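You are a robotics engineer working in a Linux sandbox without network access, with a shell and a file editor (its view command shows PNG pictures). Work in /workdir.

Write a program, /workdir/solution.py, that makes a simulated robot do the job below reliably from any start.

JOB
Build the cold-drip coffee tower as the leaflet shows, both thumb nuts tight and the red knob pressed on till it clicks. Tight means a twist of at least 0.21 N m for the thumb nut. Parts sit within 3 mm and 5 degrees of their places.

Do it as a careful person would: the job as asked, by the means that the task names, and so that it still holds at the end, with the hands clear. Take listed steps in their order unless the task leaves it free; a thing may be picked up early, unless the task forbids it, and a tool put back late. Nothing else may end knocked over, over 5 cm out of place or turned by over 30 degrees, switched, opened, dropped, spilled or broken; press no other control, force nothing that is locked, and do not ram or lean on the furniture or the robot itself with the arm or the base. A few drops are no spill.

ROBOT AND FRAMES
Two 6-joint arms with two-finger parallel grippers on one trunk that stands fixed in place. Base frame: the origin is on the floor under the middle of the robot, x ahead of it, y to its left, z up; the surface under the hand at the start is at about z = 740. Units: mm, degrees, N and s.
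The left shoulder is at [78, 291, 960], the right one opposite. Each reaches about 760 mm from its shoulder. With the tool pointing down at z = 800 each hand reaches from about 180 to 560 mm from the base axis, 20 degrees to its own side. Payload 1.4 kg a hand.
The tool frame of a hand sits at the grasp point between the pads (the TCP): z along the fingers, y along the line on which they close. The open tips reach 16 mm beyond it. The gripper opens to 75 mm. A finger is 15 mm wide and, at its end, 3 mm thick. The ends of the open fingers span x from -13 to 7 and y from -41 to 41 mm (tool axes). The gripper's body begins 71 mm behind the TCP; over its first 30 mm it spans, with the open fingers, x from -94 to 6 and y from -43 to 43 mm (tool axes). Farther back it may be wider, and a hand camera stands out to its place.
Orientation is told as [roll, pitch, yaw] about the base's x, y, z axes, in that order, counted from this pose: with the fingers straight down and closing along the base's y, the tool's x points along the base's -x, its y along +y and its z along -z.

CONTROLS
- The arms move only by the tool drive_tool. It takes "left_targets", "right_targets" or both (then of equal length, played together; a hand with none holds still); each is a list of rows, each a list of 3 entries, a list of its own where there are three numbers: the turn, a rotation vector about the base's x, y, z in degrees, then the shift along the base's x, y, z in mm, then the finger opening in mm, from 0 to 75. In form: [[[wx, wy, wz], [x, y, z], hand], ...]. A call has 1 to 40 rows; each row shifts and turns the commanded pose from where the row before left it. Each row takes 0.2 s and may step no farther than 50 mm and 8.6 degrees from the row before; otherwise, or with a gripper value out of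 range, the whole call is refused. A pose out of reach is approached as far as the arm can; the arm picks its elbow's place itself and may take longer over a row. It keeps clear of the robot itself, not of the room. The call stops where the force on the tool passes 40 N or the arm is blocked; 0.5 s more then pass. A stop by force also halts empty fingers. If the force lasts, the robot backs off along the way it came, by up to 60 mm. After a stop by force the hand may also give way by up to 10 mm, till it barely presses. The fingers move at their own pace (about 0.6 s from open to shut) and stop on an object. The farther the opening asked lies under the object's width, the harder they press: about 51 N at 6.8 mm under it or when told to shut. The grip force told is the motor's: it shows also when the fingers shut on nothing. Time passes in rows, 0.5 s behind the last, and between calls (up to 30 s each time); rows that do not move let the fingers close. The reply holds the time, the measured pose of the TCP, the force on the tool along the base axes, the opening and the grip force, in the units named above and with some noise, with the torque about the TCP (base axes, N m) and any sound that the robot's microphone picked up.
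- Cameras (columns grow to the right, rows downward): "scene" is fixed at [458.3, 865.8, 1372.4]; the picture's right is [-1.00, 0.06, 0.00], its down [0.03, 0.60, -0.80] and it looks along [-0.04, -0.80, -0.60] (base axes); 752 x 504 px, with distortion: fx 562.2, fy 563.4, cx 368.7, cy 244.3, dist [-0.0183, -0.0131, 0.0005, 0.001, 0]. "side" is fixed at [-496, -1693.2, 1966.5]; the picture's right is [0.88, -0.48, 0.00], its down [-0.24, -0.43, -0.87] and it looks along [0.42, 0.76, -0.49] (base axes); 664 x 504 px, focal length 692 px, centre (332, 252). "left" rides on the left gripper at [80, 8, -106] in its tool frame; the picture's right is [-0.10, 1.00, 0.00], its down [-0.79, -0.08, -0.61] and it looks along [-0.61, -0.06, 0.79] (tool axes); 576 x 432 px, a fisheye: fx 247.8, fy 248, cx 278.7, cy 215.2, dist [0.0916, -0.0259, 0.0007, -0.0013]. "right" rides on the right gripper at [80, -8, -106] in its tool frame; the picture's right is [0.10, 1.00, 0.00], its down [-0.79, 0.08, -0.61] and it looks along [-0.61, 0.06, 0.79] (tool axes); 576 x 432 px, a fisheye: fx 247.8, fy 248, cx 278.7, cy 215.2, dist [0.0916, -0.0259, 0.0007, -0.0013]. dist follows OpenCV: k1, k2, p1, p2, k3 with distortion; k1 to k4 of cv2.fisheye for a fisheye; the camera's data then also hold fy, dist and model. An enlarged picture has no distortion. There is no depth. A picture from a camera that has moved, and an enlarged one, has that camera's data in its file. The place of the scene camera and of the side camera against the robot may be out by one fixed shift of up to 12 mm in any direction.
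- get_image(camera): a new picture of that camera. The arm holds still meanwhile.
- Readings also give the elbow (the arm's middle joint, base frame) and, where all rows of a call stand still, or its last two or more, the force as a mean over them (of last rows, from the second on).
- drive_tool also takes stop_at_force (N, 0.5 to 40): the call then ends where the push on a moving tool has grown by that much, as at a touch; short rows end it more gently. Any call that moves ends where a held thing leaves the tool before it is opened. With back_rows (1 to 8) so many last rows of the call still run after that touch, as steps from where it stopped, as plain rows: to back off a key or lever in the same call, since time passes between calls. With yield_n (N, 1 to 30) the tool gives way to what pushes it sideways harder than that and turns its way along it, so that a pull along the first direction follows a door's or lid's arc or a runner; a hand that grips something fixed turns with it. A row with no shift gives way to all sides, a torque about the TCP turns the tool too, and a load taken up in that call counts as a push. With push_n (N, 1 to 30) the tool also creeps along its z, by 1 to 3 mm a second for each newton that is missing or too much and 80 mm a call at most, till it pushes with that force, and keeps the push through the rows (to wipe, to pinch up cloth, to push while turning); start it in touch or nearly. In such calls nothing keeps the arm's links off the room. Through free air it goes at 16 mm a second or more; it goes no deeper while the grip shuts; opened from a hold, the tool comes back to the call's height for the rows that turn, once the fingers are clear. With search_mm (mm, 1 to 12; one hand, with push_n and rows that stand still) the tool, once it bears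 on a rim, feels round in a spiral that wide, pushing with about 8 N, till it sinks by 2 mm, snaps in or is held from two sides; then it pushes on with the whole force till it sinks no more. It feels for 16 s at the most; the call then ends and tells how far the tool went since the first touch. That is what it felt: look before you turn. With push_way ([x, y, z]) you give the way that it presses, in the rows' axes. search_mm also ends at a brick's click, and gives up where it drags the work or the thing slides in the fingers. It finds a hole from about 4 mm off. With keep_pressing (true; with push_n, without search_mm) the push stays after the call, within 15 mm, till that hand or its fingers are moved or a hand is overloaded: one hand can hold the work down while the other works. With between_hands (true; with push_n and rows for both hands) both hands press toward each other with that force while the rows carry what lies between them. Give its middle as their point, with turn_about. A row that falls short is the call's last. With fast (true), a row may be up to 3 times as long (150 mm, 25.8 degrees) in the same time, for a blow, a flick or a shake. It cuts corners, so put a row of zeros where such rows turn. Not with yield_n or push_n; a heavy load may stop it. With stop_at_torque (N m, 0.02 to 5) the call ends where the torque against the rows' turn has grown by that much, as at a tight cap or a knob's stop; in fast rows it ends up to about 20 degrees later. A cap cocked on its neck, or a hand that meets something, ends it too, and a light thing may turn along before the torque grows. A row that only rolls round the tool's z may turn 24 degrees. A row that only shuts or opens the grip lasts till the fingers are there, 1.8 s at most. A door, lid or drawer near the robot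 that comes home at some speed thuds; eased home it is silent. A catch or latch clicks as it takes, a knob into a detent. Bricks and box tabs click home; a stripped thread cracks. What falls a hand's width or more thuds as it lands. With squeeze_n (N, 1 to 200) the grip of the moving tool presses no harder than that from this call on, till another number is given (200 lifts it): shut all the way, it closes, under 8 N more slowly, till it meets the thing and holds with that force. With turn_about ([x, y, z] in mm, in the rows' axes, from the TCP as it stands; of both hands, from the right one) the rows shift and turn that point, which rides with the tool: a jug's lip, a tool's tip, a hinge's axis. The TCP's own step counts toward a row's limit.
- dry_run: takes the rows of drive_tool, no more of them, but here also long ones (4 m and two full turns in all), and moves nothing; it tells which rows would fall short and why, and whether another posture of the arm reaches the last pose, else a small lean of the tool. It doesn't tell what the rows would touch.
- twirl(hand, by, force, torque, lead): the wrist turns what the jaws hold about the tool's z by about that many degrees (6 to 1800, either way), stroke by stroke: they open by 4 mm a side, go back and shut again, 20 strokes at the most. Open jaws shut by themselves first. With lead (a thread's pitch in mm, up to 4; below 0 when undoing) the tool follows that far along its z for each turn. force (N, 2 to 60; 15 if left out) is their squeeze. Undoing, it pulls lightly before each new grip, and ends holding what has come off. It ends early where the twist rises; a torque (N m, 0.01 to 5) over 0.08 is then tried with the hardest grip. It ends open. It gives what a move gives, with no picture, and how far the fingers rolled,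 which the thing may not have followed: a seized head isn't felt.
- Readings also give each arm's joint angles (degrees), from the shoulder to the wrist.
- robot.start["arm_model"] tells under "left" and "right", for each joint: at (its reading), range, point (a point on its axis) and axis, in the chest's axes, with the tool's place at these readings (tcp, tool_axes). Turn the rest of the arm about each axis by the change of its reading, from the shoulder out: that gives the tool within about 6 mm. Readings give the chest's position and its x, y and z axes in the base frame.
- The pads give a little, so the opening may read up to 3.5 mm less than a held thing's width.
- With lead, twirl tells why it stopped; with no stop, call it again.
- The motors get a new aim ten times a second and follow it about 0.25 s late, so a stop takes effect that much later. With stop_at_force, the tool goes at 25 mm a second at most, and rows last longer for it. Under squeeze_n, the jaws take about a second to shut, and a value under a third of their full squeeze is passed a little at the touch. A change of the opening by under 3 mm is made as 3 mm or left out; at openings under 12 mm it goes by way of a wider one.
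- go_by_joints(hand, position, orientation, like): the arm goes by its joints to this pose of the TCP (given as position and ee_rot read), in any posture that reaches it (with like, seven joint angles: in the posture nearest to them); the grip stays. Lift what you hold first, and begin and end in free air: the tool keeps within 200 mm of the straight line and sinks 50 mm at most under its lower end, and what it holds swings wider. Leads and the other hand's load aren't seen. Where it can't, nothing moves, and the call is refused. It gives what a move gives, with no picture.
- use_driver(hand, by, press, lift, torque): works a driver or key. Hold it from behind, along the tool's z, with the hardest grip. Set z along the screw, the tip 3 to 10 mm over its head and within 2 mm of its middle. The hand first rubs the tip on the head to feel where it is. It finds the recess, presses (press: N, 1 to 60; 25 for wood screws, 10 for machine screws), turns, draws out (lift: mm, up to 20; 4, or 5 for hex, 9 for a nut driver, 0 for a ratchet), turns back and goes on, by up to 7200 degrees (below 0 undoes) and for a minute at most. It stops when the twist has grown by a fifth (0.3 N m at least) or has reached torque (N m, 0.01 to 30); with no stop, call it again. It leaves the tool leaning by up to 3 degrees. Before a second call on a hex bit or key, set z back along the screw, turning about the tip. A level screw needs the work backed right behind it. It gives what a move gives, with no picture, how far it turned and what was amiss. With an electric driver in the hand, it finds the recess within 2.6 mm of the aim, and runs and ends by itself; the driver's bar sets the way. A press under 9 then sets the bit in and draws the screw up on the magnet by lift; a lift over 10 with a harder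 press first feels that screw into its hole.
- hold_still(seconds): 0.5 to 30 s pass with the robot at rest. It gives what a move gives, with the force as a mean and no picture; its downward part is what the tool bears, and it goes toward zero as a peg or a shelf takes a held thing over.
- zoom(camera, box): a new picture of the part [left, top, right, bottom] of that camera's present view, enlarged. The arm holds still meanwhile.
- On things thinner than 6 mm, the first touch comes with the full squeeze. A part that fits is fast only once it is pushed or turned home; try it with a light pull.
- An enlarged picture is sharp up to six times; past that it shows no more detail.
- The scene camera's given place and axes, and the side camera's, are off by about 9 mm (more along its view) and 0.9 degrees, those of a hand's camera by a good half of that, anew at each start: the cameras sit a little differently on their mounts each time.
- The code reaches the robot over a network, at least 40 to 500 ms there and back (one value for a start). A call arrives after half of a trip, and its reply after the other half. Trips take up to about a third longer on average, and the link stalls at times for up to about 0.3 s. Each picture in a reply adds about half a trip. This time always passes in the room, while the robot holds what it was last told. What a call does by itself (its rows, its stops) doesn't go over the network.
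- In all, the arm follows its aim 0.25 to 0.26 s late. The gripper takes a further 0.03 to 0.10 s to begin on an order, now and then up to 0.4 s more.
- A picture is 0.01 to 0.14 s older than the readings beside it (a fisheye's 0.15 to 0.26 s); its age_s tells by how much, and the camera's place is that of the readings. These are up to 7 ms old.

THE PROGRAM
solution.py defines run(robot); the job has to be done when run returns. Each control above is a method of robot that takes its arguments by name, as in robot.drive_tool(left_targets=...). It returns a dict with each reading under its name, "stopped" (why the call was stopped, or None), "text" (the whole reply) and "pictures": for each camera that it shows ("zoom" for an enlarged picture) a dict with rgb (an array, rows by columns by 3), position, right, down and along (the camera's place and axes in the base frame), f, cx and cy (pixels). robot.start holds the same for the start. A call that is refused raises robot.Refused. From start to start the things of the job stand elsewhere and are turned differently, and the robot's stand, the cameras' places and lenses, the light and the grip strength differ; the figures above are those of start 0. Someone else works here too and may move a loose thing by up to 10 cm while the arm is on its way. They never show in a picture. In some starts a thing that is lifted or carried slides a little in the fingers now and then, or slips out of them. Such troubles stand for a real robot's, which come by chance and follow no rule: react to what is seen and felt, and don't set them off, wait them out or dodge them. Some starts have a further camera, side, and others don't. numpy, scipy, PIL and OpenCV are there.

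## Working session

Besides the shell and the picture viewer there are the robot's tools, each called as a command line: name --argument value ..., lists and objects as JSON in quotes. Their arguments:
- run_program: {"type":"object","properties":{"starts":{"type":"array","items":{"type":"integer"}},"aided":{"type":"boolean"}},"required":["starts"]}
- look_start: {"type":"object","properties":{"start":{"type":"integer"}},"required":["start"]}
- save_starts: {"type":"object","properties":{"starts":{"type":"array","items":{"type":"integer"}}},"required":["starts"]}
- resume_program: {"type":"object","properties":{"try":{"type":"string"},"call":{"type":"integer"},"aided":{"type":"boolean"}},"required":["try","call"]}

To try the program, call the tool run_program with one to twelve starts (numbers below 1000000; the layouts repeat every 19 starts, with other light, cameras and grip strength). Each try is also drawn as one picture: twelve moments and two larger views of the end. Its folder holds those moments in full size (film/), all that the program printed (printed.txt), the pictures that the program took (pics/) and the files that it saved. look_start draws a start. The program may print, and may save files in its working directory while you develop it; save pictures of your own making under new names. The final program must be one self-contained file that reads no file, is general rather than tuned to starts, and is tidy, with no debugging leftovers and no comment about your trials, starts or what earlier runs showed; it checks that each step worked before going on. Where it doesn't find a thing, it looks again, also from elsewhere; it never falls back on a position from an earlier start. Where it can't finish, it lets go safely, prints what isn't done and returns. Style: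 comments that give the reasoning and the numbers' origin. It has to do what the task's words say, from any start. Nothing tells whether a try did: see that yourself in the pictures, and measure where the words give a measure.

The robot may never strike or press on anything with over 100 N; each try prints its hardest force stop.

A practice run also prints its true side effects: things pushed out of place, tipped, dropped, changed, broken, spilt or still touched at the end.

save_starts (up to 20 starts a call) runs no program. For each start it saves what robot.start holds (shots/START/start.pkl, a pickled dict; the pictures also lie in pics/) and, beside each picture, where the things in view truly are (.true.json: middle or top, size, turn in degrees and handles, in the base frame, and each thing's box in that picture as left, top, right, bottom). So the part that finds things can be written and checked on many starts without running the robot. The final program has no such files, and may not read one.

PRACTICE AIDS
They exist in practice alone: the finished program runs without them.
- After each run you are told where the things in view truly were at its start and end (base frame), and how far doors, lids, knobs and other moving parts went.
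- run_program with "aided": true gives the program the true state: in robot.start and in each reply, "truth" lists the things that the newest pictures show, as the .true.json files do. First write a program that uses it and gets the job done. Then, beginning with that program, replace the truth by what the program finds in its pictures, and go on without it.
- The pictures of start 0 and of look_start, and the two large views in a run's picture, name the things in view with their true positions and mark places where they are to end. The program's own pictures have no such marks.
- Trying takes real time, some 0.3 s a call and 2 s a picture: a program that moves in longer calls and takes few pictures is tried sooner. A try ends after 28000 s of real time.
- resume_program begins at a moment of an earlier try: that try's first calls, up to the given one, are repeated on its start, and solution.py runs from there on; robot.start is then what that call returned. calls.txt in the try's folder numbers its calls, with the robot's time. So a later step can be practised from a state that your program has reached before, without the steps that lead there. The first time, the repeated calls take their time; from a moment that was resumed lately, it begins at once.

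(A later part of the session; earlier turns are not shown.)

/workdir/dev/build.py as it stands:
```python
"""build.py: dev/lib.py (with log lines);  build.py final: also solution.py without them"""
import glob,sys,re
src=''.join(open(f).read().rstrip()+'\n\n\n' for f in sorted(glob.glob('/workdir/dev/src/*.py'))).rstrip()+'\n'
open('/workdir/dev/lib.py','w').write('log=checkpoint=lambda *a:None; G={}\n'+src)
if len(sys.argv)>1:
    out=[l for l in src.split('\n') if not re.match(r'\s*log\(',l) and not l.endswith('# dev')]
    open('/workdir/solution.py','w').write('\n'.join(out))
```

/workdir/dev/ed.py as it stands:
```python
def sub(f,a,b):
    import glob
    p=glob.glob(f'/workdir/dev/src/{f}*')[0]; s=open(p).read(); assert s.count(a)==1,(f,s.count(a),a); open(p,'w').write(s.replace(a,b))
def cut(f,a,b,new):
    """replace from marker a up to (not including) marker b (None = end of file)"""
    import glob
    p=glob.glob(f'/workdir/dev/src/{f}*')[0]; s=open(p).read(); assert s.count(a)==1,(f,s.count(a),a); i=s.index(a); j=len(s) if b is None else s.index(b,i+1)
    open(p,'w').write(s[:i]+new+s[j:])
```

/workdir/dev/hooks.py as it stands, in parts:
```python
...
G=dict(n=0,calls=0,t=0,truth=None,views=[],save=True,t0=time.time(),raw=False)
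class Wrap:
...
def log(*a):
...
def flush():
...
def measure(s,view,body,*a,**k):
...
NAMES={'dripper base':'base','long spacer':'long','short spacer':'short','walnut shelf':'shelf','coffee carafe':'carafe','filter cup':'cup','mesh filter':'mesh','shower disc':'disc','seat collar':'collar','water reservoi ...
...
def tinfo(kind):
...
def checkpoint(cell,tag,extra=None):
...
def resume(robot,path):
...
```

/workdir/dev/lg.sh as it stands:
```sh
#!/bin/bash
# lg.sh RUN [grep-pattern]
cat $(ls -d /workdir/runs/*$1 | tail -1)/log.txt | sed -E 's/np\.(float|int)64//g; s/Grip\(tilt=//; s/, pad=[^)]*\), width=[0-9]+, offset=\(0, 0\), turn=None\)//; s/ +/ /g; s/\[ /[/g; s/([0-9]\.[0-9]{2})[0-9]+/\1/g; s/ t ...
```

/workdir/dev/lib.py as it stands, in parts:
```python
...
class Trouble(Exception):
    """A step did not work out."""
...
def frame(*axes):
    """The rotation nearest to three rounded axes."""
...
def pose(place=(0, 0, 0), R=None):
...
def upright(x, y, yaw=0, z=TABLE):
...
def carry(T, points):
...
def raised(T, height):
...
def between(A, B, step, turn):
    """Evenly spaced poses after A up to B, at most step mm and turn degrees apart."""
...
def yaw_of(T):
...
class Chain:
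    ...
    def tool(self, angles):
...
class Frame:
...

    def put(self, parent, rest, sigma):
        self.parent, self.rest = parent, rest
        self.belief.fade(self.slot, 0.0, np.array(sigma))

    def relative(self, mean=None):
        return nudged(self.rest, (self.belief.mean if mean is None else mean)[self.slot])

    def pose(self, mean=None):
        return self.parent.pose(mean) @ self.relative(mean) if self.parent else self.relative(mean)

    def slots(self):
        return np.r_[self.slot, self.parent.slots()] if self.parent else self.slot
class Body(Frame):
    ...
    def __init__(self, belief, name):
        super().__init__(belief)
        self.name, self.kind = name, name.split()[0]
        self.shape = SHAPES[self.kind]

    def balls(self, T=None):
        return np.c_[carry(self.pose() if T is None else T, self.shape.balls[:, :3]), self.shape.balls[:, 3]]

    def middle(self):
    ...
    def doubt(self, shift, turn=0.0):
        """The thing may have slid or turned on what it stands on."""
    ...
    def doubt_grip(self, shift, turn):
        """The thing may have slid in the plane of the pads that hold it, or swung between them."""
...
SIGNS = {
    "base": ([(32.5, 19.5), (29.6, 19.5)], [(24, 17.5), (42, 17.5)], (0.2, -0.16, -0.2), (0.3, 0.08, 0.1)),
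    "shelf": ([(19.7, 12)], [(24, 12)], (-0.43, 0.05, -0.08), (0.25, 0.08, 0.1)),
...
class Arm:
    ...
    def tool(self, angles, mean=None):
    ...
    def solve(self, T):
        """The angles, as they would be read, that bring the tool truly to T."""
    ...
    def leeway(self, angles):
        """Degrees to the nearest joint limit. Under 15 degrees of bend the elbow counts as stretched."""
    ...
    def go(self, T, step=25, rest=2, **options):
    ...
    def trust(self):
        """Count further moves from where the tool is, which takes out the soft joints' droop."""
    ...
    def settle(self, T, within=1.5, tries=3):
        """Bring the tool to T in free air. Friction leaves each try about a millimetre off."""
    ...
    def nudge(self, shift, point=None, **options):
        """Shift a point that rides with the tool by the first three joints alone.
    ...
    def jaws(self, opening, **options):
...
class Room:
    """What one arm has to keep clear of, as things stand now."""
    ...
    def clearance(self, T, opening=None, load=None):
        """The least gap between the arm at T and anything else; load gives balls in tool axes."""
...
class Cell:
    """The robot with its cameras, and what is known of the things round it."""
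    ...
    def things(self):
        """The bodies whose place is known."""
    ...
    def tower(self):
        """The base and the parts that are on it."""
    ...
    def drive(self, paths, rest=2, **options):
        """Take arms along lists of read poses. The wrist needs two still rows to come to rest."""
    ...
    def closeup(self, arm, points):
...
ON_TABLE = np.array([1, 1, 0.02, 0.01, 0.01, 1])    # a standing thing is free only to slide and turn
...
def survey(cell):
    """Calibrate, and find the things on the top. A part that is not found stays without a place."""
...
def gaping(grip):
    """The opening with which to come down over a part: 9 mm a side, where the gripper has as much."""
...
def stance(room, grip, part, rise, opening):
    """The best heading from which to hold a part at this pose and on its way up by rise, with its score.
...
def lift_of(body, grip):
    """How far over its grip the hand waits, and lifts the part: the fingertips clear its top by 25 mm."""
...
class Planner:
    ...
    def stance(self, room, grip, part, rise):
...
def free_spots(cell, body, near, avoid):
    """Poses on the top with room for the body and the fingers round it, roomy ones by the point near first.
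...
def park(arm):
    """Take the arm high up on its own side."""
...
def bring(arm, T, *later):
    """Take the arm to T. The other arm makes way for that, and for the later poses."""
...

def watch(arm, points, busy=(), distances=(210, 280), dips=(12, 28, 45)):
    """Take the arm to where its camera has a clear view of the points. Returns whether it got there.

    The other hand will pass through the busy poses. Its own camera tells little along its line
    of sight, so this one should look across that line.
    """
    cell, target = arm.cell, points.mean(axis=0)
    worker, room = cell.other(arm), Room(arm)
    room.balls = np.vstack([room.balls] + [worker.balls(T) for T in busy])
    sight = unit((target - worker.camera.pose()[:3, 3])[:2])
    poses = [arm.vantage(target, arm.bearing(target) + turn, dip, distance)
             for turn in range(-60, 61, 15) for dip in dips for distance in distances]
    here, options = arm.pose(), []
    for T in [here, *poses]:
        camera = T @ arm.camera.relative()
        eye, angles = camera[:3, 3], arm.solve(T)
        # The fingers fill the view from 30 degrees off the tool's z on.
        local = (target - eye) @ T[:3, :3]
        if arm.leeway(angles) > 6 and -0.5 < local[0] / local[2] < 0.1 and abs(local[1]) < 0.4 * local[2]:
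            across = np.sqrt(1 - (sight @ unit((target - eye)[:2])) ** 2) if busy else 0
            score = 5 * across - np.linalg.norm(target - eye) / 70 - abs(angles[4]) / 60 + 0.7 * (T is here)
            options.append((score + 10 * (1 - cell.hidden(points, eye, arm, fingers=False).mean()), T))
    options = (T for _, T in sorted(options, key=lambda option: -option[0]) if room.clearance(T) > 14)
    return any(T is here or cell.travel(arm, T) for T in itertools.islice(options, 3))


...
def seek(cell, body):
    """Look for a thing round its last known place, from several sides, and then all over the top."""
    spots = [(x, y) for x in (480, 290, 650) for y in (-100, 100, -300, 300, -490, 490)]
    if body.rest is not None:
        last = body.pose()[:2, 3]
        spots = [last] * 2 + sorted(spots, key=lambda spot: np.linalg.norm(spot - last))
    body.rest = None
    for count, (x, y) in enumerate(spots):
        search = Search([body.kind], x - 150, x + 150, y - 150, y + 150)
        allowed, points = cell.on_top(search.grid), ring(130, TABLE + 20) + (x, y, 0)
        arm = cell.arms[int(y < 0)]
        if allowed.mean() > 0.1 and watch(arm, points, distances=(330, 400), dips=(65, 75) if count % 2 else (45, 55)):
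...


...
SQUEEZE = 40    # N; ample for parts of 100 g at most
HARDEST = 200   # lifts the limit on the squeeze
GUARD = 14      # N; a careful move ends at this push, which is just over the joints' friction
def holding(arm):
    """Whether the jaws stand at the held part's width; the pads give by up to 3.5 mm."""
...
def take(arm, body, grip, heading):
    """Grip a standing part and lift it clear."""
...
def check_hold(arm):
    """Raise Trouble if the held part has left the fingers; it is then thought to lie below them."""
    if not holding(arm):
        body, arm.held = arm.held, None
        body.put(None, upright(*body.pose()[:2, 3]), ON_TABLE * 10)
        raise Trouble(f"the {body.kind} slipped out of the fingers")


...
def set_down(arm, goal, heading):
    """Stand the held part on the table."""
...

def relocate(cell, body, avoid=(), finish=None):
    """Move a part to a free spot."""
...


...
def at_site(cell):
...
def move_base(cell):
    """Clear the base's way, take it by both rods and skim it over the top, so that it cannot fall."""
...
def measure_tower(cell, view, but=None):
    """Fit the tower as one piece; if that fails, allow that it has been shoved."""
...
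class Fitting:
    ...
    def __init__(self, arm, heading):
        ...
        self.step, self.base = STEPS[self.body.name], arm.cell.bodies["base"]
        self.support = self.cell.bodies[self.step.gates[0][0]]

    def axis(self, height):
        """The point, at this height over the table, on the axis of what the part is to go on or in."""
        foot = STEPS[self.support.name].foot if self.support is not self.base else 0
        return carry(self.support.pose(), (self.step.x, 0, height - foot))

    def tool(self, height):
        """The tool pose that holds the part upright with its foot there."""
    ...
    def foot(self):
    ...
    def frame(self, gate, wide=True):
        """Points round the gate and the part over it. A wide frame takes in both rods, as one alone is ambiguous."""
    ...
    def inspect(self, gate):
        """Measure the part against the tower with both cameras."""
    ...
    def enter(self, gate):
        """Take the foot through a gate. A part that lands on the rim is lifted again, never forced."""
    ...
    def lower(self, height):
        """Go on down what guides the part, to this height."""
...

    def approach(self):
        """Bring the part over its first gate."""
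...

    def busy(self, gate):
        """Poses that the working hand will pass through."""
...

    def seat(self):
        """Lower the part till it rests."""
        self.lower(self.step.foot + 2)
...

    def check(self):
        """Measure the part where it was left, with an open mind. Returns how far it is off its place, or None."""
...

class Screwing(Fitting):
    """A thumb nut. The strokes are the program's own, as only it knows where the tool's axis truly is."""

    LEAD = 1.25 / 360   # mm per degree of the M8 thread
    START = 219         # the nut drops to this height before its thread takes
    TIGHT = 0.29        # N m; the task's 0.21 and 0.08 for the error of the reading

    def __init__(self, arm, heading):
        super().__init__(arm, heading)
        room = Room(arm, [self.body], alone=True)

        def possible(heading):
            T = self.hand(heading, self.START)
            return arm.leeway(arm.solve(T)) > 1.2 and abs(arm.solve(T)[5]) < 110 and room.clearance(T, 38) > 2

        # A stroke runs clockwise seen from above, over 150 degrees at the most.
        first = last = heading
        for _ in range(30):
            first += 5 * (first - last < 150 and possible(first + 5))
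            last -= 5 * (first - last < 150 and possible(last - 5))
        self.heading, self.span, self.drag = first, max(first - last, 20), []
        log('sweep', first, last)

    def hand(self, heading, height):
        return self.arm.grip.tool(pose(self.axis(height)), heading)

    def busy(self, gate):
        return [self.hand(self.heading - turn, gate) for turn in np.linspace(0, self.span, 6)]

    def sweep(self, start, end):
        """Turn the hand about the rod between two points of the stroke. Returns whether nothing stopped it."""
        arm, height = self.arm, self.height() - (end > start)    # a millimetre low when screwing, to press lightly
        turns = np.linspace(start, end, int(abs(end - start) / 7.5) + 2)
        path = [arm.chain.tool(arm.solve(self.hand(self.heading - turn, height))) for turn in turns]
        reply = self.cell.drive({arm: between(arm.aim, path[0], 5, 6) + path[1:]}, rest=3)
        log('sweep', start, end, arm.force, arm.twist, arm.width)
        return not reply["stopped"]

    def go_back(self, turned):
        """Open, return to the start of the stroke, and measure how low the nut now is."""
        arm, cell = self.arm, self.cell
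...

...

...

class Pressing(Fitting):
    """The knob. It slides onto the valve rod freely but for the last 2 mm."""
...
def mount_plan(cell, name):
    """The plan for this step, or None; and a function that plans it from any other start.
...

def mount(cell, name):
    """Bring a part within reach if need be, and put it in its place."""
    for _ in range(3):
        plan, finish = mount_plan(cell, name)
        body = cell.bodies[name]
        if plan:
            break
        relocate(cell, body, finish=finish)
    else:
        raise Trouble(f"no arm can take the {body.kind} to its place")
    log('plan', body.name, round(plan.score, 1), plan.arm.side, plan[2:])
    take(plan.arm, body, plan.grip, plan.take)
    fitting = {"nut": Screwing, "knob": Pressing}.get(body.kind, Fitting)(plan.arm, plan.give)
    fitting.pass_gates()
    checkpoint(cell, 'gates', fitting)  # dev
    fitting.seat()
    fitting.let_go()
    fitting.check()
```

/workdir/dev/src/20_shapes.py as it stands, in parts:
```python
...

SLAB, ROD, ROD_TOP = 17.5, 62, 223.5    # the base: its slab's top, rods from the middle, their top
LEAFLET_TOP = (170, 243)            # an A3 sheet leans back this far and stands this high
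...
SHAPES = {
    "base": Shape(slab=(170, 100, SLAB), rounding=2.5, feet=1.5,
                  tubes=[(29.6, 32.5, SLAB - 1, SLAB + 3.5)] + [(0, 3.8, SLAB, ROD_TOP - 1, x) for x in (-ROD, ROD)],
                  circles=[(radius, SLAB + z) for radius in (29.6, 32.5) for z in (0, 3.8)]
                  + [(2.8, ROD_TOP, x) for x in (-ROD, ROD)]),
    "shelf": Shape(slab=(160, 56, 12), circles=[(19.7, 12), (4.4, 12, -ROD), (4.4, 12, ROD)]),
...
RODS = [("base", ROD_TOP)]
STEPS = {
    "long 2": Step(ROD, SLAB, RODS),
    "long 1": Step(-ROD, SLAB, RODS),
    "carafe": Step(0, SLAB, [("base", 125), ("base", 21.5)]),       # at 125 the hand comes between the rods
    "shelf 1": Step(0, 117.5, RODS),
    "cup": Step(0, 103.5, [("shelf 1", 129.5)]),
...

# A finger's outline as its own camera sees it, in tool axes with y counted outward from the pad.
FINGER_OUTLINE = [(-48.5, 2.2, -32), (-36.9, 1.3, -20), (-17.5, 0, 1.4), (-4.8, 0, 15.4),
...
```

```bash
cd /workdir; W=330 dev/lg.sh 027_start10 | grep -E '\] T |observer|drag|nut at|SOUND|STOPPED|TROUBLE|rolled|strokes|stopped|twist|sweep' | sed -E 's/ off .*//' | awk '/drag/{f=1} f||/observer/{print} {a[NR]=$0} /drag/{for(i=NR-9;i<NR;i++)print a[i]}' | awk '!(/sweep/ && n++>8)' | cut -c1-170
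```

```text
[527 r66] observer False
[641 r564] drag [0.03 0.1 0.04 0.02 0.02 0.07 0.09 -0.01 0.06 0.06 0.01 0.02 0.05 0.03 0.03 0.04 0.04 0.03 0.08 0.06 0.02 0.06 0.04]
[628 r529] sweep 132 150 [-0.18 -1.24 2.95] 0.06 26.9
[630 r534] sweep 150 0 [0.81 -0.45 0.2 ] 0.01 37.8
[631 r535] nut at [61.97 -0.08 212.96]
[633 r544] sweep 0 22 [-0.55 0.31 0.11] 0.02 26.9
[634 r549] sweep 22 44 [-1.34 1.12 -0.17] 0.06 26.9
[635 r553] sweep 44 66 [-1.82 1.41 -0.06] 0.04 26.9
[636 r558] sweep 66 88 [-1.77 1.93 -0.88] 0.15 26.9
[638 r561] sweep 88 0 [1.74 -1.07 0.3 ] -0.03 37.8
[639 r562] nut at [61.99 -0.11 212.78]
[643 r569] sweep 0 5 [-1.71 1.59 0.41] 0.23 26.9
[644 r572] T 40 5 read 65.9 lag 1.91 0.23 0.12 [-1.71 1.59 0.41] 36.9 [([284.0, 59.0, 959.0], -137.0, 0)] [([289.0, -3.0, 852.0], -86.0, 0)]
[645 r575] sweep 5 10 [-0.67 1.05 0.41] 0.19 26.5
[646 r579] T 40 10 read 61.5 lag 2.47 0.19 0.19 [-0.67 1.05 0.41] 37.0 [([284.0, 59.0, 959.0], -141.0, 0)] [([289.0, -3.0, 852.0], -86.0, 0)]
[648 r585] T 40 15 read 56.1 lag 2.0 0.18 0.12 [-0.22 0.38 0.45] 35.5 [([284.0, 59.0, 959.0], -143.0, 0)] [([289.0, -3.0, 852.0], -86.0, 0)]
[650 r592] T 40 20 read 51.7 lag 2.65 0.23 0.15 [-0.56 1.65 0.22] 34.6 [([284.0, 59.0, 959.0], -144.0, 0)] [([289.0, -3.0, 852.0], -86.0, 0)]
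[652 r598] T 40 25 read 46.7 lag 2.56 0.31 0.2 [-1. 1.65 0.31] 34.5 [([284.0, 59.0, 959.0], -147.0, 0)] [([289.0, -3.0, 852.0], -86.0, 0)]
[654 r605] T 40 30 read 42.3 lag 3.06 0.32 0.25 [-0.98 1.88 0.51] 34.3 [([284.0, 59.0, 959.0], -149.0, 0)] [([289.0, -3.0, 852.0], -86.0, 0)]
[656 r612] T 40 35 read 37.6 lag 3.34 0.47 0.34 [-1.16 1.86 0.09] 34.6 [([284.0, 59.0, 959.0], -153.0, 0)] [([289.0, -3.0, 852.0], -86.0, 0)]
[659 r616] nut at [61.98 -0.11 212.73]
[662 r626] T 200 5 read 66.2 lag 1.89 0.43 0.28 [-2.27 1.81 0.02] 55.3 [([285.0, 59.0, 959.0], -155.0, 0)] [([289.0, -2.0, 852.0], -86.0, 0)]
[664 r634] T 200 10 read 62.2 lag 2.83 0.49 0.39 [-0.8 1.35 0.35] 54.5 [([288.0, 60.0, 959.0], -159.0, 0)] [([290.0, -2.0, 852.0], -88.0, 0)]
[666 r641] T 200 15 read 57.7 lag 3.3 0.59 0.45 [-0.76 2.69 0.63] 54.5 [([288.0, 60.0, 959.0], -163.0, 0)] [([291.0, -2.0, 852.0], -88.0, 0)]
[668 r649] T 200 20 read 53.5 lag 4.03 0.66 0.57 [0.22 2.81 1.04] 55.2 [([289.0, 60.0, 959.0], -167.0, 0)] [([291.0, -2.0, 852.0], -88.0, 0)]
[670 r657] T 200 25 read 45.6 lag 1.34 0.13 0.13 [0.36 -1.17 0.96] 55.7 [([288.0, 57.0, 959.0], -175.0, 1)] [([283.0, -6.0, 852.0], -95.0, 0)]
[672 r664] T 200 30 read 40.8 lag 1.44 0.17 0.1 [-0.67 -1.71 0.29] 54.7 [([287.0, 54.0, 959.0], 180.0, 1)] [([277.0, -8.0, 853.0], -100.0, 1)]
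[674 r671] T 200 35 read 36.0 lag 1.57 0.14 0.15 [-1.34 -1.59 0.15] 55.0 [([287.0, 53.0, 959.0], 175.0, 1)] [([271.0, -8.0, 852.0], -105.0, 1)]
[677 r676] nut at [62. 0. 212.62]
[680 r686] T 200 5 read 67.8 lag 3.64 0.49 0.42 [0.15 0.18 -0.27] 55.3 [([286.0, 51.0, 959.0], 175.0, 0)] [([270.0, -9.0, 852.0], -105.0, 0)]
[682 r693] T 200 10 read 61.7 lag 2.4 0.33 0.29 [0.13 -1.89 0.34] 54.9 [([284.0, 48.0, 959.0], 169.0, 0)] [([263.0, -11.0, 852.0], -110.0, 0)]
[684 r700] T 200 15 read 55.9 lag 1.51 0.22 0.14 [-1.82 -2.83 -0.12] 54.9 [([281.0, 46.0, 959.0], 163.0, 0)] [([255.0, -10.0, 852.0], -116.0, 0)]
[686 r706] T 200 20 read 51.1 lag 1.94 0.18 0.2 [-2.27 -3.09 -0.01] 55.0 [([279.0, 45.0, 959.0], 158.0, 1)] [([248.0, -10.0, 853.0], -121.0, 1)]
[688 r711] T 200 25 read 45.9 lag 1.79 0.19 0.18 [-2.91 -3.13 0.12] 55.1 [([277.0, 44.0, 959.0], 153.0, 1)] [([241.0, -8.0, 853.0], -126.0, 1)]
[690 r717] T 200 30 read 41.0 lag 1.82 0.2 0.19 [-3.45 -3.03 -0.18] 54.7 [([275.0, 44.0, 960.0], 148.0, 1)] [([234.0, -5.0, 854.0], -131.0, 1)]
[692 r724] T 200 35 read 36.0 lag 1.94 0.17 0.19 [-4.03 -3.5 -1.16] 54.6 [([274.0, 43.0, 959.0], 143.0, 1)] [([228.0, -2.0, 854.0], -136.0, 1)]
[695 r728] nut at [62. 0. 212.5]
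[698 r731] STOPPED twirl the jaws are shut, and hold nothing
fingers rolled: 0.0
strokes: 0
stopped: the jaws are shut, and hold nothing [([272.0, 38.0, 959.0], 143.0, 0)]
[698 r731] twists [1] 212.50
```

```bash
cd /workdir
cat > /tmp/e.py <<'E'
import sys,re; sys.path.insert(0,'/workdir/dev')
from ed import *
p='/workdir/dev/src/20_shapes.py'; s=open(p).read()
i,j=s.index('STEPS = {'),s.index("# A finger's outline")
blk=re.sub(r'\b(\d+)\.5\b',lambda m:str(int(m.group(1))+1),s[i:j]).replace('289.7','290.2')
s=s[:i]+blk+s[j:]
s=s.replace('SLAB, ROD, ROD_TOP = 17.5, 62, 223.5 ','SLAB, ROD, ROD_TOP = 18, 62, 224     ').replace('feet=1.5','feet=2')
open(p,'w').write(s)
sub('45','[(32.5, 19.5), (29.6, 19.5)], [(24, 17.5), (42, 17.5)]','[(32.5, 20), (29.6, 20)], [(24, 18), (42, 18)]')
sub('30','''        self.shape = SHAPES[self.kind]
''','''        self.shape, self.lost = SHAPES[self.kind], True
''')
sub('30','''    def balls(self, T=None):
        return np.c_[carry(self.pose() if''','''    def put(self, parent, rest, sigma):
        super().put(parent, rest, sigma)
        self.lost = False

    def lose(self):
        """Forget the thing's place. It is most likely on the table, below where it was."""
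        self.last = None if self.rest is None else self.pose()[:2, 3]
        self.parent, self.rest, self.lost = None, None, True

    def balls(self, T=None):
        return np.c_[carry(self.pose() if''')
sub('30','self.shape, self.lost = SHAPES[self.kind], True','self.shape, self.last = SHAPES[self.kind], None')
sub('30','''    def put(self, parent, rest, sigma):
        super().put(parent, rest, sigma)
        self.lost = False

''','')
sub('30','''        self.last = None if self.rest is None else self.pose()[:2, 3]
        self.parent, self.rest, self.lost = None, None, True''','''        if self.rest is not None:
            self.last = self.pose()[:2, 3]
        self.parent = self.rest = None''')
sub('75','''    if body.rest is not None:
        last = body.pose()[:2, 3]
        spots = [last] * 2 + sorted(spots, key=lambda spot: np.linalg.norm(spot - last))
    body.rest = None
''','''    body.lose()
    if body.last is not None:
        spots = [body.last] * 2 + sorted(spots, key=lambda spot: np.linalg.norm(spot - body.last))
''')
sub('75','''        body, arm.held = arm.held, None
        body.put(None, upright(*body.pose()[:2, 3]), ON_TABLE * 10)
''','''        body, arm.held = arm.held, None
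        log('SLIP', body.name, body.pose()[:3, 3], arm.width)
        body.lose()
''')
sub('75','''"""Raise Trouble if the held part has left the fingers; it is then thought to lie below them."""''','''"""Raise Trouble if the held part has left the fingers."""''')
sub('75','distances=(210, 280), dips','distances=(210, 280, 360), dips')
sub('75','itertools.islice(options, 3)','itertools.islice(options, 5)')
sub('75','''def relocate(cell, body''','''def put_aside(arm):
    """Stand the held part on a free spot, where it can be gripped afresh."""
    body, grip = arm.held, arm.grip
    room = Room(arm, [body], alone=True)
    for goal in free_spots(arm.cell, body, (420, arm.sign * 120), ()):
        heading = stance(room, grip, goal, lift_of(body, grip), gaping(grip))[1]
        if heading is not None:
            return set_down(arm, goal, heading)
    raise Trouble(f"there is no room to put the {body.kind} down")


def relocate(cell, body''')
cut('80','    def approach(self):','    def seat(self):\n        """Lower the part till','''    def busy(self):
        """Poses that the working hand will pass through."""
        return [self.tool(height) for height in np.linspace(self.step.foot, self.step.gates[0][1] + 40, 4)]

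    def post(self, gate, busy):
        """Send the other hand to watch the gate, or else out of the way."""
        other = self.cell.other(self.arm)
        if not watch(other, self.frame(gate, False), busy):
            log('no observer')
            park(other)

    def pass_gates(self):
        bring(self.arm, self.waiting, *self.busy())
        check_hold(self.arm)
        self.body.doubt_grip(1.5, 2)
        for count, (name, gate) in enumerate(self.step.gates):
            if count:
                self.lower(gate + 6)
            self.support = self.cell.bodies[name]
            self.post(gate, self.busy())
            self.inspect(gate)
            self.enter(gate)

''')
sub('80','''        self.support = self.cell.bodies[self.step.gates[0][0]]
''','''        self.support = self.cell.bodies[self.step.gates[0][0]]

    def withdraw(self):
        """Lift the hand straight up, to where it waited over the first gate."""
        arm = self.arm
        arm.trust()
        arm.go(raised(arm.pose(), max(self.waiting[2, 3] - arm.pose()[2, 3], 20)), step=10, stop_at_force=GUARD)
''')
sub('80','''        bring(self.arm, self.waiting, *self.busy())
''','''        self.waiting = self.tool(self.step.gates[0][1] + 16)
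        bring(self.arm, self.waiting, *self.busy())
''')
cut('80','class Screwing(Fitting):','class Pressing(Fitting):','''class Screwing(Fitting):
    """A thumb nut. The strokes are the program's own, as only it knows where the tool's axis truly is."""

    LEAD = 1.25 / 360   # mm per degree of the M8 thread
    START = 219.5       # the nut drops to this height before its thread takes
    FREE = 1950         # degrees that it surely turns freely, of the 2150 from there to the shelf
    TIGHT = 0.29        # N m; the task's 0.21 and 0.08 for the error of the reading. The tower spins at 0.6.

    def __init__(self, arm, heading):
        super().__init__(arm, heading)
        room = Room(arm, [self.body], alone=True)

        def possible(heading):
            T = self.hand(heading, self.START)
            return arm.leeway(arm.solve(T)) > 1.2 and abs(arm.solve(T)[5]) < 110 and room.clearance(T, 38) > 2

        # A stroke runs clockwise seen from above, over 150 degrees at the most.
        first = last = heading
        for _ in range(30):
            first += 5 * (first - last < 150 and possible(first + 5))
            last -= 5 * (first - last < 150 and possible(last - 5))
        self.first, self.span = first, max(first - last, 30)
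        self.turned, self.drag = 0, [0.03]
        log('stroke', first, last)

    def hand(self, heading, height):
        return self.arm.grip.tool(pose(self.axis(height)), heading)

    def sweep(self, start, end, press=0.0, rest=3):
        """Turn the hand about the rod between two points of the stroke. Returns whether nothing stopped it."""
        arm, turns = self.arm, np.linspace(start, end, int(abs(end - start) / 7.5) + 2)
        path = [arm.chain.tool(arm.solve(self.hand(self.first - turn, self.height() - press))) for turn in turns]
        reply = self.cell.drive({arm: between(arm.aim, path[0], 5, 6) + path[1:]}, rest)
        log('sweep', start, end, arm.force, arm.twist, arm.width)
        return not reply["stopped"]

    def go_back(self, start, end):
        """Open after turning from start to end, return to the stroke's beginning and measure the nut."""
        arm, cell = self.arm, self.cell
        height = max(min(self.height(), self.START) - (end - start) * self.LEAD, self.step.foot)
        self.turned += end - start
        arm.held = None
        arm.jaws(38)
        self.body.put(self.base, pose((self.step.x, 0, height)), [0.2, 0.2, 0.5, 0.3, 0.3, 0.1])
        arm.trust()
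        self.sweep(end, 0)
        self.base.doubt(0.6, 0.4)
        for each in (cell.other(arm), arm):
            view = cell.closeup(each, self.frame(ROD_TOP, each is not arm))
            if measure_tower(cell, view):
                cell.measure(view, self.body, least=0.5)
        log('nut at', self.body.relative()[:3, 3], self.turned, yaw_of(self.base.pose()))
        arm.settle(self.hand(self.first, self.height()), tries=2)

    def stroke(self, squeeze, step, patience, start=0):
        """Grip and turn by steps, till the twist has been up for so many of them. Returns the highest twist."""
        arm, end, twists = self.arm, start, [0]
        arm.jaws(0, squeeze_n=squeeze)
        if not holding(arm):
            arm.jaws(38)
            self.body.lose()
            raise Trouble("the nut is not on its rod")
        while end < self.span and sum(twist > 0.1 for twist in twists) < patience and max(twists) < self.TIGHT:
            # For a second after a turn, the wrist's own friction still shows in the twist.
            last, end = end, min(end + step, self.span)
            if not self.sweep(last, end, *((2.5, 8) if squeeze == HARDEST else (1, 3))):
                break
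            twists.append(arm.twist - np.median(self.drag))
            if twists[-1] < 0.1:
                self.drag.append(arm.twist)
        self.go_back(start, end)
        return max(twists)

    def seat(self):
        """Run the nut down and tighten it. On the shelf, its twist grows by 0.017 N m per degree."""
        self.arm.nudge((0, 0, self.START - 1 - self.height()), self.foot(), stop_at_force=6)
        self.post(ROD_TOP, [self.hand(self.first - turn, self.START) for turn in np.linspace(0, self.span, 6)])
        start = self.first - self.heading
        while self.turned < 1.6 * self.FREE:
            # Pads that slip on a seated nut soon walk off it, so the steps are short where it may be home.
            near = self.turned + self.span > self.FREE or self.height() - self.span * self.LEAD < self.step.foot + 1
            if self.stroke(SQUEEZE, 20 if near else self.span, 1, start) > 0.1 and near:
                break
            start = 0
        for _ in range(5):
            twist = self.stroke(HARDEST, 4, 6)
            log('twist', twist, self.body.relative()[2, 3])
            if twist >= self.TIGHT and self.height() < self.step.foot + 2:
                return
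        raise Trouble("the nut does not come tight")

    def let_go(self):
        self.arm.trust()
        self.arm.go(raised(self.arm.pose(), 30), step=10, rest=0)


''')
cut('80','def mount(cell, name):',None,'''def mount(cell, name):
    """Bring a part within reach if need be, and put it in its place."""
    body = cell.bodies[name]
    for _ in range(3):
        plan, finish = mount_plan(cell, name)
        body = cell.bodies[name]
        if plan:
            break
        relocate(cell, body, finish=finish)
    else:
        raise Trouble(f"no arm can take the {body.kind} to its place")
    log('plan', body.name, round(plan.score, 1), plan.arm.side, plan[2:])
    take(plan.arm, body, plan.grip, plan.take)
    for last in (False, True):
        fitting = {"nut": Screwing, "knob": Pressing}.get(body.kind, Fitting)(plan.arm, plan.give)
        try:
            fitting.pass_gates()
            fitting.seat()
            break
        except Trouble as trouble:
            log('TROUBLE fitting', trouble)
            fitting.withdraw()
            if last or not plan.arm.held:
                raise
    fitting.let_go()
    fitting.check()


# ---------------------------------------------------------------------------
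# The job
# ---------------------------------------------------------------------------

def tidy(cell):
    """Empty the hands and find whatever has no known place."""
    for arm in cell.arms:
        if arm.held:
            check_hold(arm)
            put_aside(arm)
    for body in cell.bodies.values():
        if body.rest is None:
            seek(cell, body)


def carry_out(cell, name):
    """Do one step; after a mishap, sort things out and begin it again."""
    for tries_left in reversed(range(6)):
        checkpoint(cell, name)  # dev
        try:
            tidy(cell)
            if name != "base":
                return mount(cell, name)
            if not at_site(cell):
                move_base(cell)
            return None
        except Trouble as trouble:
            log('TROUBLE', name, trouble)
            if not tries_left or (name != "base" and cell.bodies[name] in cell.tower()):
                raise


def run(robot):
    cell, steps = Cell(robot), ["base", *STEPS]
    try:
        survey(cell)
        while steps:
            carry_out(cell, steps[0])
            log('DONE', steps[0])
            steps.pop(0)
    except Trouble as trouble:
        print(f"Stopped: {trouble}. Not done: {', '.join(steps)}.")
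    for arm in cell.arms:
        park(arm)
''')
E
python3 /tmp/e.py; sed -n '/^STEPS/,/^}/p' dev/src/20_shapes.py; python3 dev/build.py
python3 - <<'E'
p='/workdir/dev/hooks.py'; s=open(p).read()
s+='''
def dev_run(robot,raw=False,cpfile=None,steps=None):
    """the real run(), with truth in the log"""
    robot=Wrap(robot); G['verbose']=0; G['raw']=raw
    _log=log
    def lg(*a):
        if a and a[0] in('DONE','SLIP','TROUBLE','found'):
            k=str(a[1]).split()[0]; a=a+('truth',tinfo(k),'base',tinfo('base'))
            G['verbose']=1
        _log(*a)
        if a and a[0]=='DONE' and G.get('truth') and G.get('cell'):
            c=G['cell']; off=[]
            for b in c.things():
                t=[x for x in G['truth'] if NAMES.get(x['name'])==b.kind]
                if t and b.kind!='nut':
                    d=min(np.linalg.norm(b.middle()-x['centre']) for x in t)
                    if d>25: off.append((b.name,round(d)))
            tl=[(x['name'],x['tilt']) for x in G['truth'] if x['tilt']>3]
            if off or tl: _log('STALE',off,tl)
    lib.log=lg
    try:
        if cpfile:
            cell,tag,_=resume(robot,cpfile); G['verbose']=1; names=['base',*STEPS]
            for n in (steps or names[names.index(tag):]): carry_out(cell,n); lg('DONE',n)
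        else: lib.run(robot)
    finally: flush()
'''
open(p,'w').write(s)
E
cat > dev/sol_run.py <<'E'
import sys; sys.path.insert(0,'/workdir/dev')
from hooks import *
def run(robot):
    dev_run(robot,raw=True)
E
cp dev/sol_run.py solution.py; df -h /workdir | tail -1; du -sh runs/021_start10; free -g | head -2
```

```text
STEPS = {
    "long 2": Step(ROD, SLAB, RODS),
    "long 1": Step(-ROD, SLAB, RODS),
    "carafe": Step(0, SLAB, [("base", 125), ("base", 22)]),       # at 125 the hand comes between the rods
    "shelf 1": Step(0, 118, RODS),
    "cup": Step(0, 104, [("shelf 1", 130)]),
    "mesh": Step(0, 133, [("cup", 170)]),
    "short 2": Step(ROD, 130, RODS),
    "short 1": Step(-ROD, 130, RODS),
    "disc": Step(0, 163, [("cup", 170)]),
    "shelf 2": Step(0, 200, RODS),
    "collar": Step(0, 205, [("shelf 2", 212)]),
    "nut 1": Step(ROD, 212, RODS),
    "nut 2": Step(-ROD, 212, RODS),
    "reservoir": Step(0, 198, [("collar", 222)]),
    "valve": Step(0, 202, [("reservoir", 276), ("reservoir", 225)]),
    "lid": Step(0, 269, [("valve", 300), ("reservoir", 276)]),
    "knob": Step(0, 290.2, [("valve", 300)]),
}
/dev/vda        252G  4.5G   77G   6% /
227M	runs/021_start10
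               total        used        free      shared  buff/cache   available
Mem:               3           0           3           0           0           3
```

run_program --starts '[0,20,21,23,24,25]' --aided true

```text
start 0: the program ran to its end; ended at 546 s after 304 calls; force stops 0; side effects: none; picture: runs/028_start0/film.png
truly, at the start (base frame, mm): dripper base middle [381.0, 41.0, 852.0], turned -92.0 degrees; long spacer middle [570.0, 311.0, 800.0], turned -67.0 degrees; short spacer middle [609.0, 219.0, 785.0], turned -67.0 degrees; walnut shelf middle [433.0, 332.0, 746.0], turned -93.0 degrees; long spacer middle [589.0, 265.0, 800.0], turned -67.0 degrees; short spacer middle [628.0, 173.0, 785.0], turned -67.0 degrees; walnut shelf middle [212.0, 304.0, 746.0], turned 80.0 degrees; coffee carafe middle [263.0, 16.0, 777.0], turned 3.0 degrees; filter cup middle [350.0, -361.0, 773.0], turned -100.0 degrees; mesh filter middle [255.0, -249.0, 754.0], turned -115.0 degrees; shower disc middle [488.0, -273.0, 748.0], turned -101.0 degrees; seat collar middle [476.0, -358.0, 748.0], turned -3.0 degrees; water reservoir middle [442.0, -139.0, 779.0], turned -32.0 degrees; valve rod middle [648.0, 127.0, 799.0], turned -67.0 degrees; reservoir lid middle [339.0, -104.0, 748.0], turned 123.0 degrees; thumb nut middle [660.0, 437.0, 747.0], turned 158.0 degrees
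truly, at the end (base frame, mm): dripper base middle [285.0, -14.0, 852.0], turned -87.0 degrees; long spacer middle [570.0, 311.0, 800.0], turned -68.0 degrees; short spacer middle [609.0, 219.0, 785.0], turned -67.0 degrees; walnut shelf middle [433.0, 332.0, 746.0], turned -93.0 degrees; long spacer middle [454.0, 70.0, 748.0], turned -122.0 degrees; short spacer middle [628.0, 173.0, 785.0], turned -67.0 degrees; walnut shelf middle [212.0, 304.0, 746.0], turned 80.0 degrees; coffee carafe middle [497.0, -49.0, 777.0], turned -45.0 degrees; filter cup middle [350.0, -361.0, 773.0], turned -100.0 degrees; mesh filter middle [255.0, -249.0, 754.0], turned -115.0 degrees; shower disc middle [488.0, -273.0, 748.0], turned -101.0 degrees; seat collar middle [476.0, -358.0, 748.0], turned -3.0 degrees; water reservoir middle [442.0, -139.0, 779.0], turned -32.0 degrees; valve rod middle [648.0, 127.0, 799.0], turned -67.0 degrees; reservoir lid middle [394.0, -229.0, 748.0], turned 93.0 degrees; thumb nut middle [660.0, 437.0, 747.0], turned 158.0 degrees
Stopped: the long is not to be found. Not done: long 2, long 1, carafe, shelf 1, cup, mesh, short 2, short 1, disc, shelf 2, collar, nut 1, nut 2, reservoir, valve, lid, knob.

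start 20: the program ran to its end; ended at 101 s after 52 calls; force stops 0; side effects: cd nut0 is still touched; picture: runs/028_start20/film.png
truly, at the start (base frame, mm): dripper base middle [388.0, -67.0, 852.0], turned 94.0 degrees; long spacer middle [688.0, 202.0, 800.0], turned -106.0 degrees; short spacer middle [660.0, 106.0, 785.0], turned -106.0 degrees; walnut shelf middle [485.0, 147.0, 746.0], turned -89.0 degrees; long spacer middle [674.0, 154.0, 800.0], turned -106.0 degrees; short spacer middle [646.0, 58.0, 785.0], turned -106.0 degrees; walnut shelf middle [359.0, 214.0, 746.0], turned -94.0 degrees; coffee carafe middle [522.0, -109.0, 777.0], turned 167.0 degrees; filter cup middle [535.0, -292.0, 773.0], turned -86.0 degrees; mesh filter middle [491.0, -207.0, 754.0], turned 55.0 degrees; shower disc middle [272.0, -356.0, 748.0], turned 27.0 degrees; seat collar middle [391.0, -324.0, 748.0], turned 128.0 degrees; water reservoir middle [502.0, -464.0, 779.0], turned 177.0 degrees; valve rod middle [632.0, 10.0, 799.0], turned -106.0 degrees; reservoir lid middle [390.0, -225.0, 748.0], turned 79.0 degrees; thumb nut middle [288.0, -19.0, 747.0], turned -8.0 degrees
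truly, at the end (base frame, mm): dripper base middle [388.0, -67.0, 852.0], turned 94.0 degrees; long spacer middle [688.0, 202.0, 800.0], turned -106.0 degrees; short spacer middle [660.0, 106.0, 785.0], turned -106.0 degrees; walnut shelf middle [485.0, 147.0, 746.0], turned -89.0 degrees; long spacer middle [674.0, 154.0, 800.0], turned -106.0 degrees; short spacer middle [646.0, 58.0, 785.0], turned -106.0 degrees; walnut shelf middle [359.0, 214.0, 746.0], turned -94.0 degrees; coffee carafe middle [522.0, -109.0, 777.0], turned 167.0 degrees; filter cup middle [535.0, -292.0, 773.0], turned -86.0 degrees; mesh filter middle [491.0, -207.0, 754.0], turned 55.0 degrees; shower disc middle [272.0, -356.0, 748.0], turned 27.0 degrees; seat collar middle [391.0, -324.0, 748.0], turned 128.0 degrees; water reservoir middle [502.0, -464.0, 779.0], turned 177.0 degrees; valve rod middle [632.0, 10.0, 799.0], turned -106.0 degrees; reservoir lid middle [390.0, -225.0, 748.0], turned 79.0 degrees; thumb nut middle [300.0, -393.0, 1024.0], turned -105.0 degrees
Stopped: the right arm finds no way. Not done: base, long 2, long 1, carafe, shelf 1, cup, mesh, short 2, short 1, disc, shelf 2, collar, nut 1, nut 2, reservoir, valve, lid, knob.

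start 21: the program ran to its end; ended at 1736 s after 865 calls; force stops 0; side effects: none; picture: runs/028_start21/film.png
truly, at the start (base frame, mm): dripper base middle [395.0, 35.0, 852.0], turned -51.0 degrees; long spacer middle [497.0, 379.0, 800.0], turned -94.0 degrees; short spacer middle [491.0, 279.0, 785.0], turned -94.0 degrees; walnut shelf middle [402.0, 236.0, 746.0], turned -91.0 degrees; long spacer middle [494.0, 329.0, 800.0], turned -94.0 degrees; short spacer middle [488.0, 229.0, 785.0], turned -94.0 degrees; walnut shelf middle [240.0, 265.0, 746.0], turned 65.0 degrees; coffee carafe middle [560.0, -16.0, 777.0], turned 155.0 degrees; filter cup middle [466.0, -162.0, 773.0], turned -111.0 degrees; mesh filter middle [370.0, -267.0, 754.0], turned 126.0 degrees; shower disc middle [269.0, -316.0, 748.0], turned -86.0 degrees; seat collar middle [453.0, -246.0, 748.0], turned -99.0 degrees; water reservoir middle [424.0, -401.0, 779.0], turned 89.0 degrees; valve rod middle [484.0, 179.0, 799.0], turned -94.0 degrees; reservoir lid middle [278.0, -140.0, 748.0], turned -154.0 degrees; thumb nut middle [566.0, 161.0, 747.0], turned -114.0 degrees
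truly, at the end (base frame, mm): dripper base middle [285.0, -4.0, 852.0], turned -92.0 degrees; long spacer middle [283.0, -66.0, 808.0], turned 178.0 degrees; short spacer middle [287.0, 58.0, 905.0], turned -157.0 degrees; walnut shelf middle [285.0, -3.0, 864.0], turned -92.0 degrees; long spacer middle [287.0, 58.0, 808.0], turned 172.0 degrees; short spacer middle [283.0, -66.0, 905.0], turned -145.0 degrees; walnut shelf middle [285.0, -4.0, 946.0], turned 88.0 degrees; coffee carafe middle [286.0, -4.0, 795.0], turned 102.0 degrees; filter cup middle [285.0, -2.0, 877.0], turned -46.0 degrees; mesh filter middle [285.0, -2.0, 887.0], turned 146.0 degrees; shower disc middle [286.0, -3.0, 911.0], turned 38.0 degrees; seat collar middle [285.0, -4.0, 953.0], turned -49.0 degrees; water reservoir middle [424.0, -401.0, 779.0], turned 89.0 degrees; valve rod middle [489.0, 179.0, 799.0], turned -94.0 degrees; reservoir lid middle [278.0, -140.0, 748.0], turned -154.0 degrees; thumb nut middle [287.0, 58.0, 959.0], turned 29.0 degrees
Stopped: the nut is not to be found. Not done: nut 2, reservoir, valve, lid, knob.

start 23: the program ran to its end; ended at 1895 s after 1099 calls; force stops 0; side effects: none; picture: runs/028_start23/film.png
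truly, at the start (base frame, mm): dripper base middle [358.0, 4.0, 852.0], turned 1.0 degrees; long spacer middle [567.0, 247.0, 800.0], turned -95.0 degrees; short spacer middle [557.0, 147.0, 785.0], turned -95.0 degrees; walnut shelf middle [467.0, 232.0, 746.0], turned -86.0 degrees; long spacer middle [562.0, 197.0, 800.0], turned -95.0 degrees; short spacer middle [553.0, 97.0, 785.0], turned -95.0 degrees; walnut shelf middle [378.0, 160.0, 746.0], turned -92.0 degrees; coffee carafe middle [524.0, -50.0, 777.0], turned 125.0 degrees; filter cup middle [527.0, -322.0, 773.0], turned -176.0 degrees; mesh filter middle [506.0, -208.0, 754.0], turned -150.0 degrees; shower disc middle [273.0, -305.0, 748.0], turned 152.0 degrees; seat collar middle [379.0, -455.0, 748.0], turned 61.0 degrees; water reservoir middle [430.0, -342.0, 779.0], turned 136.0 degrees; valve rod middle [548.0, 48.0, 799.0], turned -95.0 degrees; reservoir lid middle [316.0, -105.0, 748.0], turned -98.0 degrees; thumb nut middle [243.0, 326.0, 747.0], turned 110.0 degrees
truly, at the end (base frame, mm): dripper base middle [309.0, 7.0, 852.0], turned -96.0 degrees; long spacer middle [302.0, -55.0, 808.0], turned -169.0 degrees; short spacer middle [316.0, 69.0, 905.0], turned -136.0 degrees; walnut shelf middle [309.0, 7.0, 864.0], turned -97.0 degrees; long spacer middle [317.0, 68.0, 808.0], turned 178.0 degrees; short spacer middle [302.0, -55.0, 905.0], turned -153.0 degrees; walnut shelf middle [309.0, 7.0, 946.0], turned -97.0 degrees; coffee carafe middle [309.0, 7.0, 795.0], turned 82.0 degrees; filter cup middle [309.0, 8.0, 877.0], turned -99.0 degrees; mesh filter middle [310.0, 9.0, 887.0], turned -117.0 degrees; shower disc middle [310.0, 8.0, 911.0], turned -87.0 degrees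; seat collar middle [309.0, 7.0, 953.0], turned 123.0 degrees; water reservoir middle [309.0, 8.0, 977.0], turned -163.0 degrees; valve rod middle [310.0, 8.0, 991.0], turned -109.0 degrees; reservoir lid middle [310.0, 8.0, 1017.0], turned -99.0 degrees; thumb nut middle [302.0, -55.0, 959.0], turned 130.0 degrees

start 24: the program ran to its end; ended at 2144 s after 1361 calls; force stops 0; side effects: none; picture: runs/028_start24/film.png
truly, at the start (base frame, mm): dripper base middle [289.0, 97.0, 852.0], turned 11.0 degrees; long spacer middle [496.0, 446.0, 800.0], turned -90.0 degrees; short spacer middle [497.0, 346.0, 785.0], turned -90.0 degrees; walnut shelf middle [365.0, 295.0, 746.0], turned 77.0 degrees; long spacer middle [496.0, 396.0, 800.0], turned -90.0 degrees; short spacer middle [497.0, 296.0, 785.0], turned -90.0 degrees; walnut shelf middle [221.0, 375.0, 746.0], turned -98.0 degrees; coffee carafe middle [513.0, 155.0, 777.0], turned -93.0 degrees; filter cup middle [452.0, 39.0, 773.0], turned -12.0 degrees; mesh filter middle [502.0, -146.0, 754.0], turned -83.0 degrees; shower disc middle [376.0, -167.0, 748.0], turned 131.0 degrees; seat collar middle [241.0, -203.0, 748.0], turned 4.0 degrees; water reservoir middle [497.0, -336.0, 779.0], turned -177.0 degrees; valve rod middle [497.0, 246.0, 799.0], turned -90.0 degrees; reservoir lid middle [238.0, 235.0, 748.0], turned 13.0 degrees; thumb nut middle [586.0, 175.0, 747.0], turned 147.0 degrees
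truly, at the end (base frame, mm): dripper base middle [282.0, 9.0, 852.0], turned 86.0 degrees; long spacer middle [286.0, 71.0, 808.0], turned 149.0 degrees; short spacer middle [278.0, -53.0, 905.0], turned -157.0 degrees; walnut shelf middle [282.0, 9.0, 864.0], turned -94.0 degrees; long spacer middle [278.0, -53.0, 808.0], turned -120.0 degrees; short spacer middle [286.0, 71.0, 905.0], turned -142.0 degrees; walnut shelf middle [282.0, 9.0, 946.0], turned 86.0 degrees; coffee carafe middle [282.0, 9.0, 795.0], turned -85.0 degrees; filter cup middle [282.0, 10.0, 877.0], turned -62.0 degrees; mesh filter middle [283.0, 10.0, 887.0], turned -59.0 degrees; shower disc middle [282.0, 10.0, 911.0], turned 157.0 degrees; seat collar middle [282.0, 9.0, 953.0], turned -78.0 degrees; water reservoir middle [283.0, 10.0, 977.0], turned -117.0 degrees; valve rod middle [284.0, 10.0, 991.0], turned -150.0 degrees; reservoir lid middle [284.0, 10.0, 1017.0], turned 92.0 degrees; thumb nut middle [278.0, -53.0, 959.0], turned -47.0 degrees

start 25: the program ran to its end; ended at 67 s after 50 calls; force stops 0; side effects: cd dial is still touched; picture: runs/028_start25/film.png
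truly, at the start (base frame, mm): dripper base middle [361.0, -28.0, 852.0], turned 6.0 degrees; long spacer middle [582.0, 280.0, 800.0], turned -79.0 degrees; short spacer middle [601.0, 182.0, 785.0], turned -79.0 degrees; walnut shelf middle [481.0, 293.0, 746.0], turned 89.0 degrees; long spacer middle [591.0, 231.0, 800.0], turned -79.0 degrees; short spacer middle [611.0, 133.0, 785.0], turned -79.0 degrees; walnut shelf middle [293.0, 190.0, 746.0], turned 116.0 degrees; coffee carafe middle [487.0, -140.0, 777.0], turned -90.0 degrees; filter cup middle [492.0, -239.0, 773.0], turned -84.0 degrees; mesh filter middle [473.0, 136.0, 754.0], turned -79.0 degrees; shower disc middle [406.0, -217.0, 748.0], turned -97.0 degrees; seat collar middle [371.0, -328.0, 748.0], turned -24.0 degrees; water reservoir middle [403.0, -421.0, 779.0], turned -43.0 degrees; valve rod middle [620.0, 84.0, 799.0], turned -79.0 degrees; reservoir lid middle [274.0, -198.0, 748.0], turned -26.0 degrees; thumb nut middle [521.0, 436.0, 747.0], turned 74.0 degrees
truly, at the end (base frame, mm): dripper base middle [361.0, -28.0, 852.0], turned 6.0 degrees; long spacer middle [582.0, 280.0, 800.0], turned -79.0 degrees; short spacer middle [601.0, 182.0, 785.0], turned -79.0 degrees; walnut shelf middle [481.0, 293.0, 746.0], turned 89.0 degrees; long spacer middle [591.0, 231.0, 800.0], turned -79.0 degrees; short spacer middle [611.0, 133.0, 785.0], turned -79.0 degrees; walnut shelf middle [293.0, 190.0, 746.0], turned 116.0 degrees; coffee carafe middle [487.0, -140.0, 777.0], turned -90.0 degrees; filter cup middle [492.0, -239.0, 773.0], turned -84.0 degrees; mesh filter middle [473.0, 136.0, 754.0], turned -79.0 degrees; shower disc middle [406.0, -217.0, 748.0], turned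 -97.0 degrees; seat collar middle [371.0, -328.0, 748.0], turned -24.0 degrees; water reservoir middle [403.0, -421.0, 779.0], turned -43.0 degrees; valve rod middle [620.0, 84.0, 799.0], turned -79.0 degrees; reservoir lid middle [274.0, -198.0, 748.0], turned -26.0 degrees; thumb nut middle [521.0, 436.0, 747.0], turned 74.0 degrees
Stopped: the right arm finds no way. Not done: base, long 2, long 1, carafe, shelf 1, cup, mesh, short 2, short 1, disc, shelf 2, collar, nut 1, nut 2, reservoir, valve, lid, knob.
```

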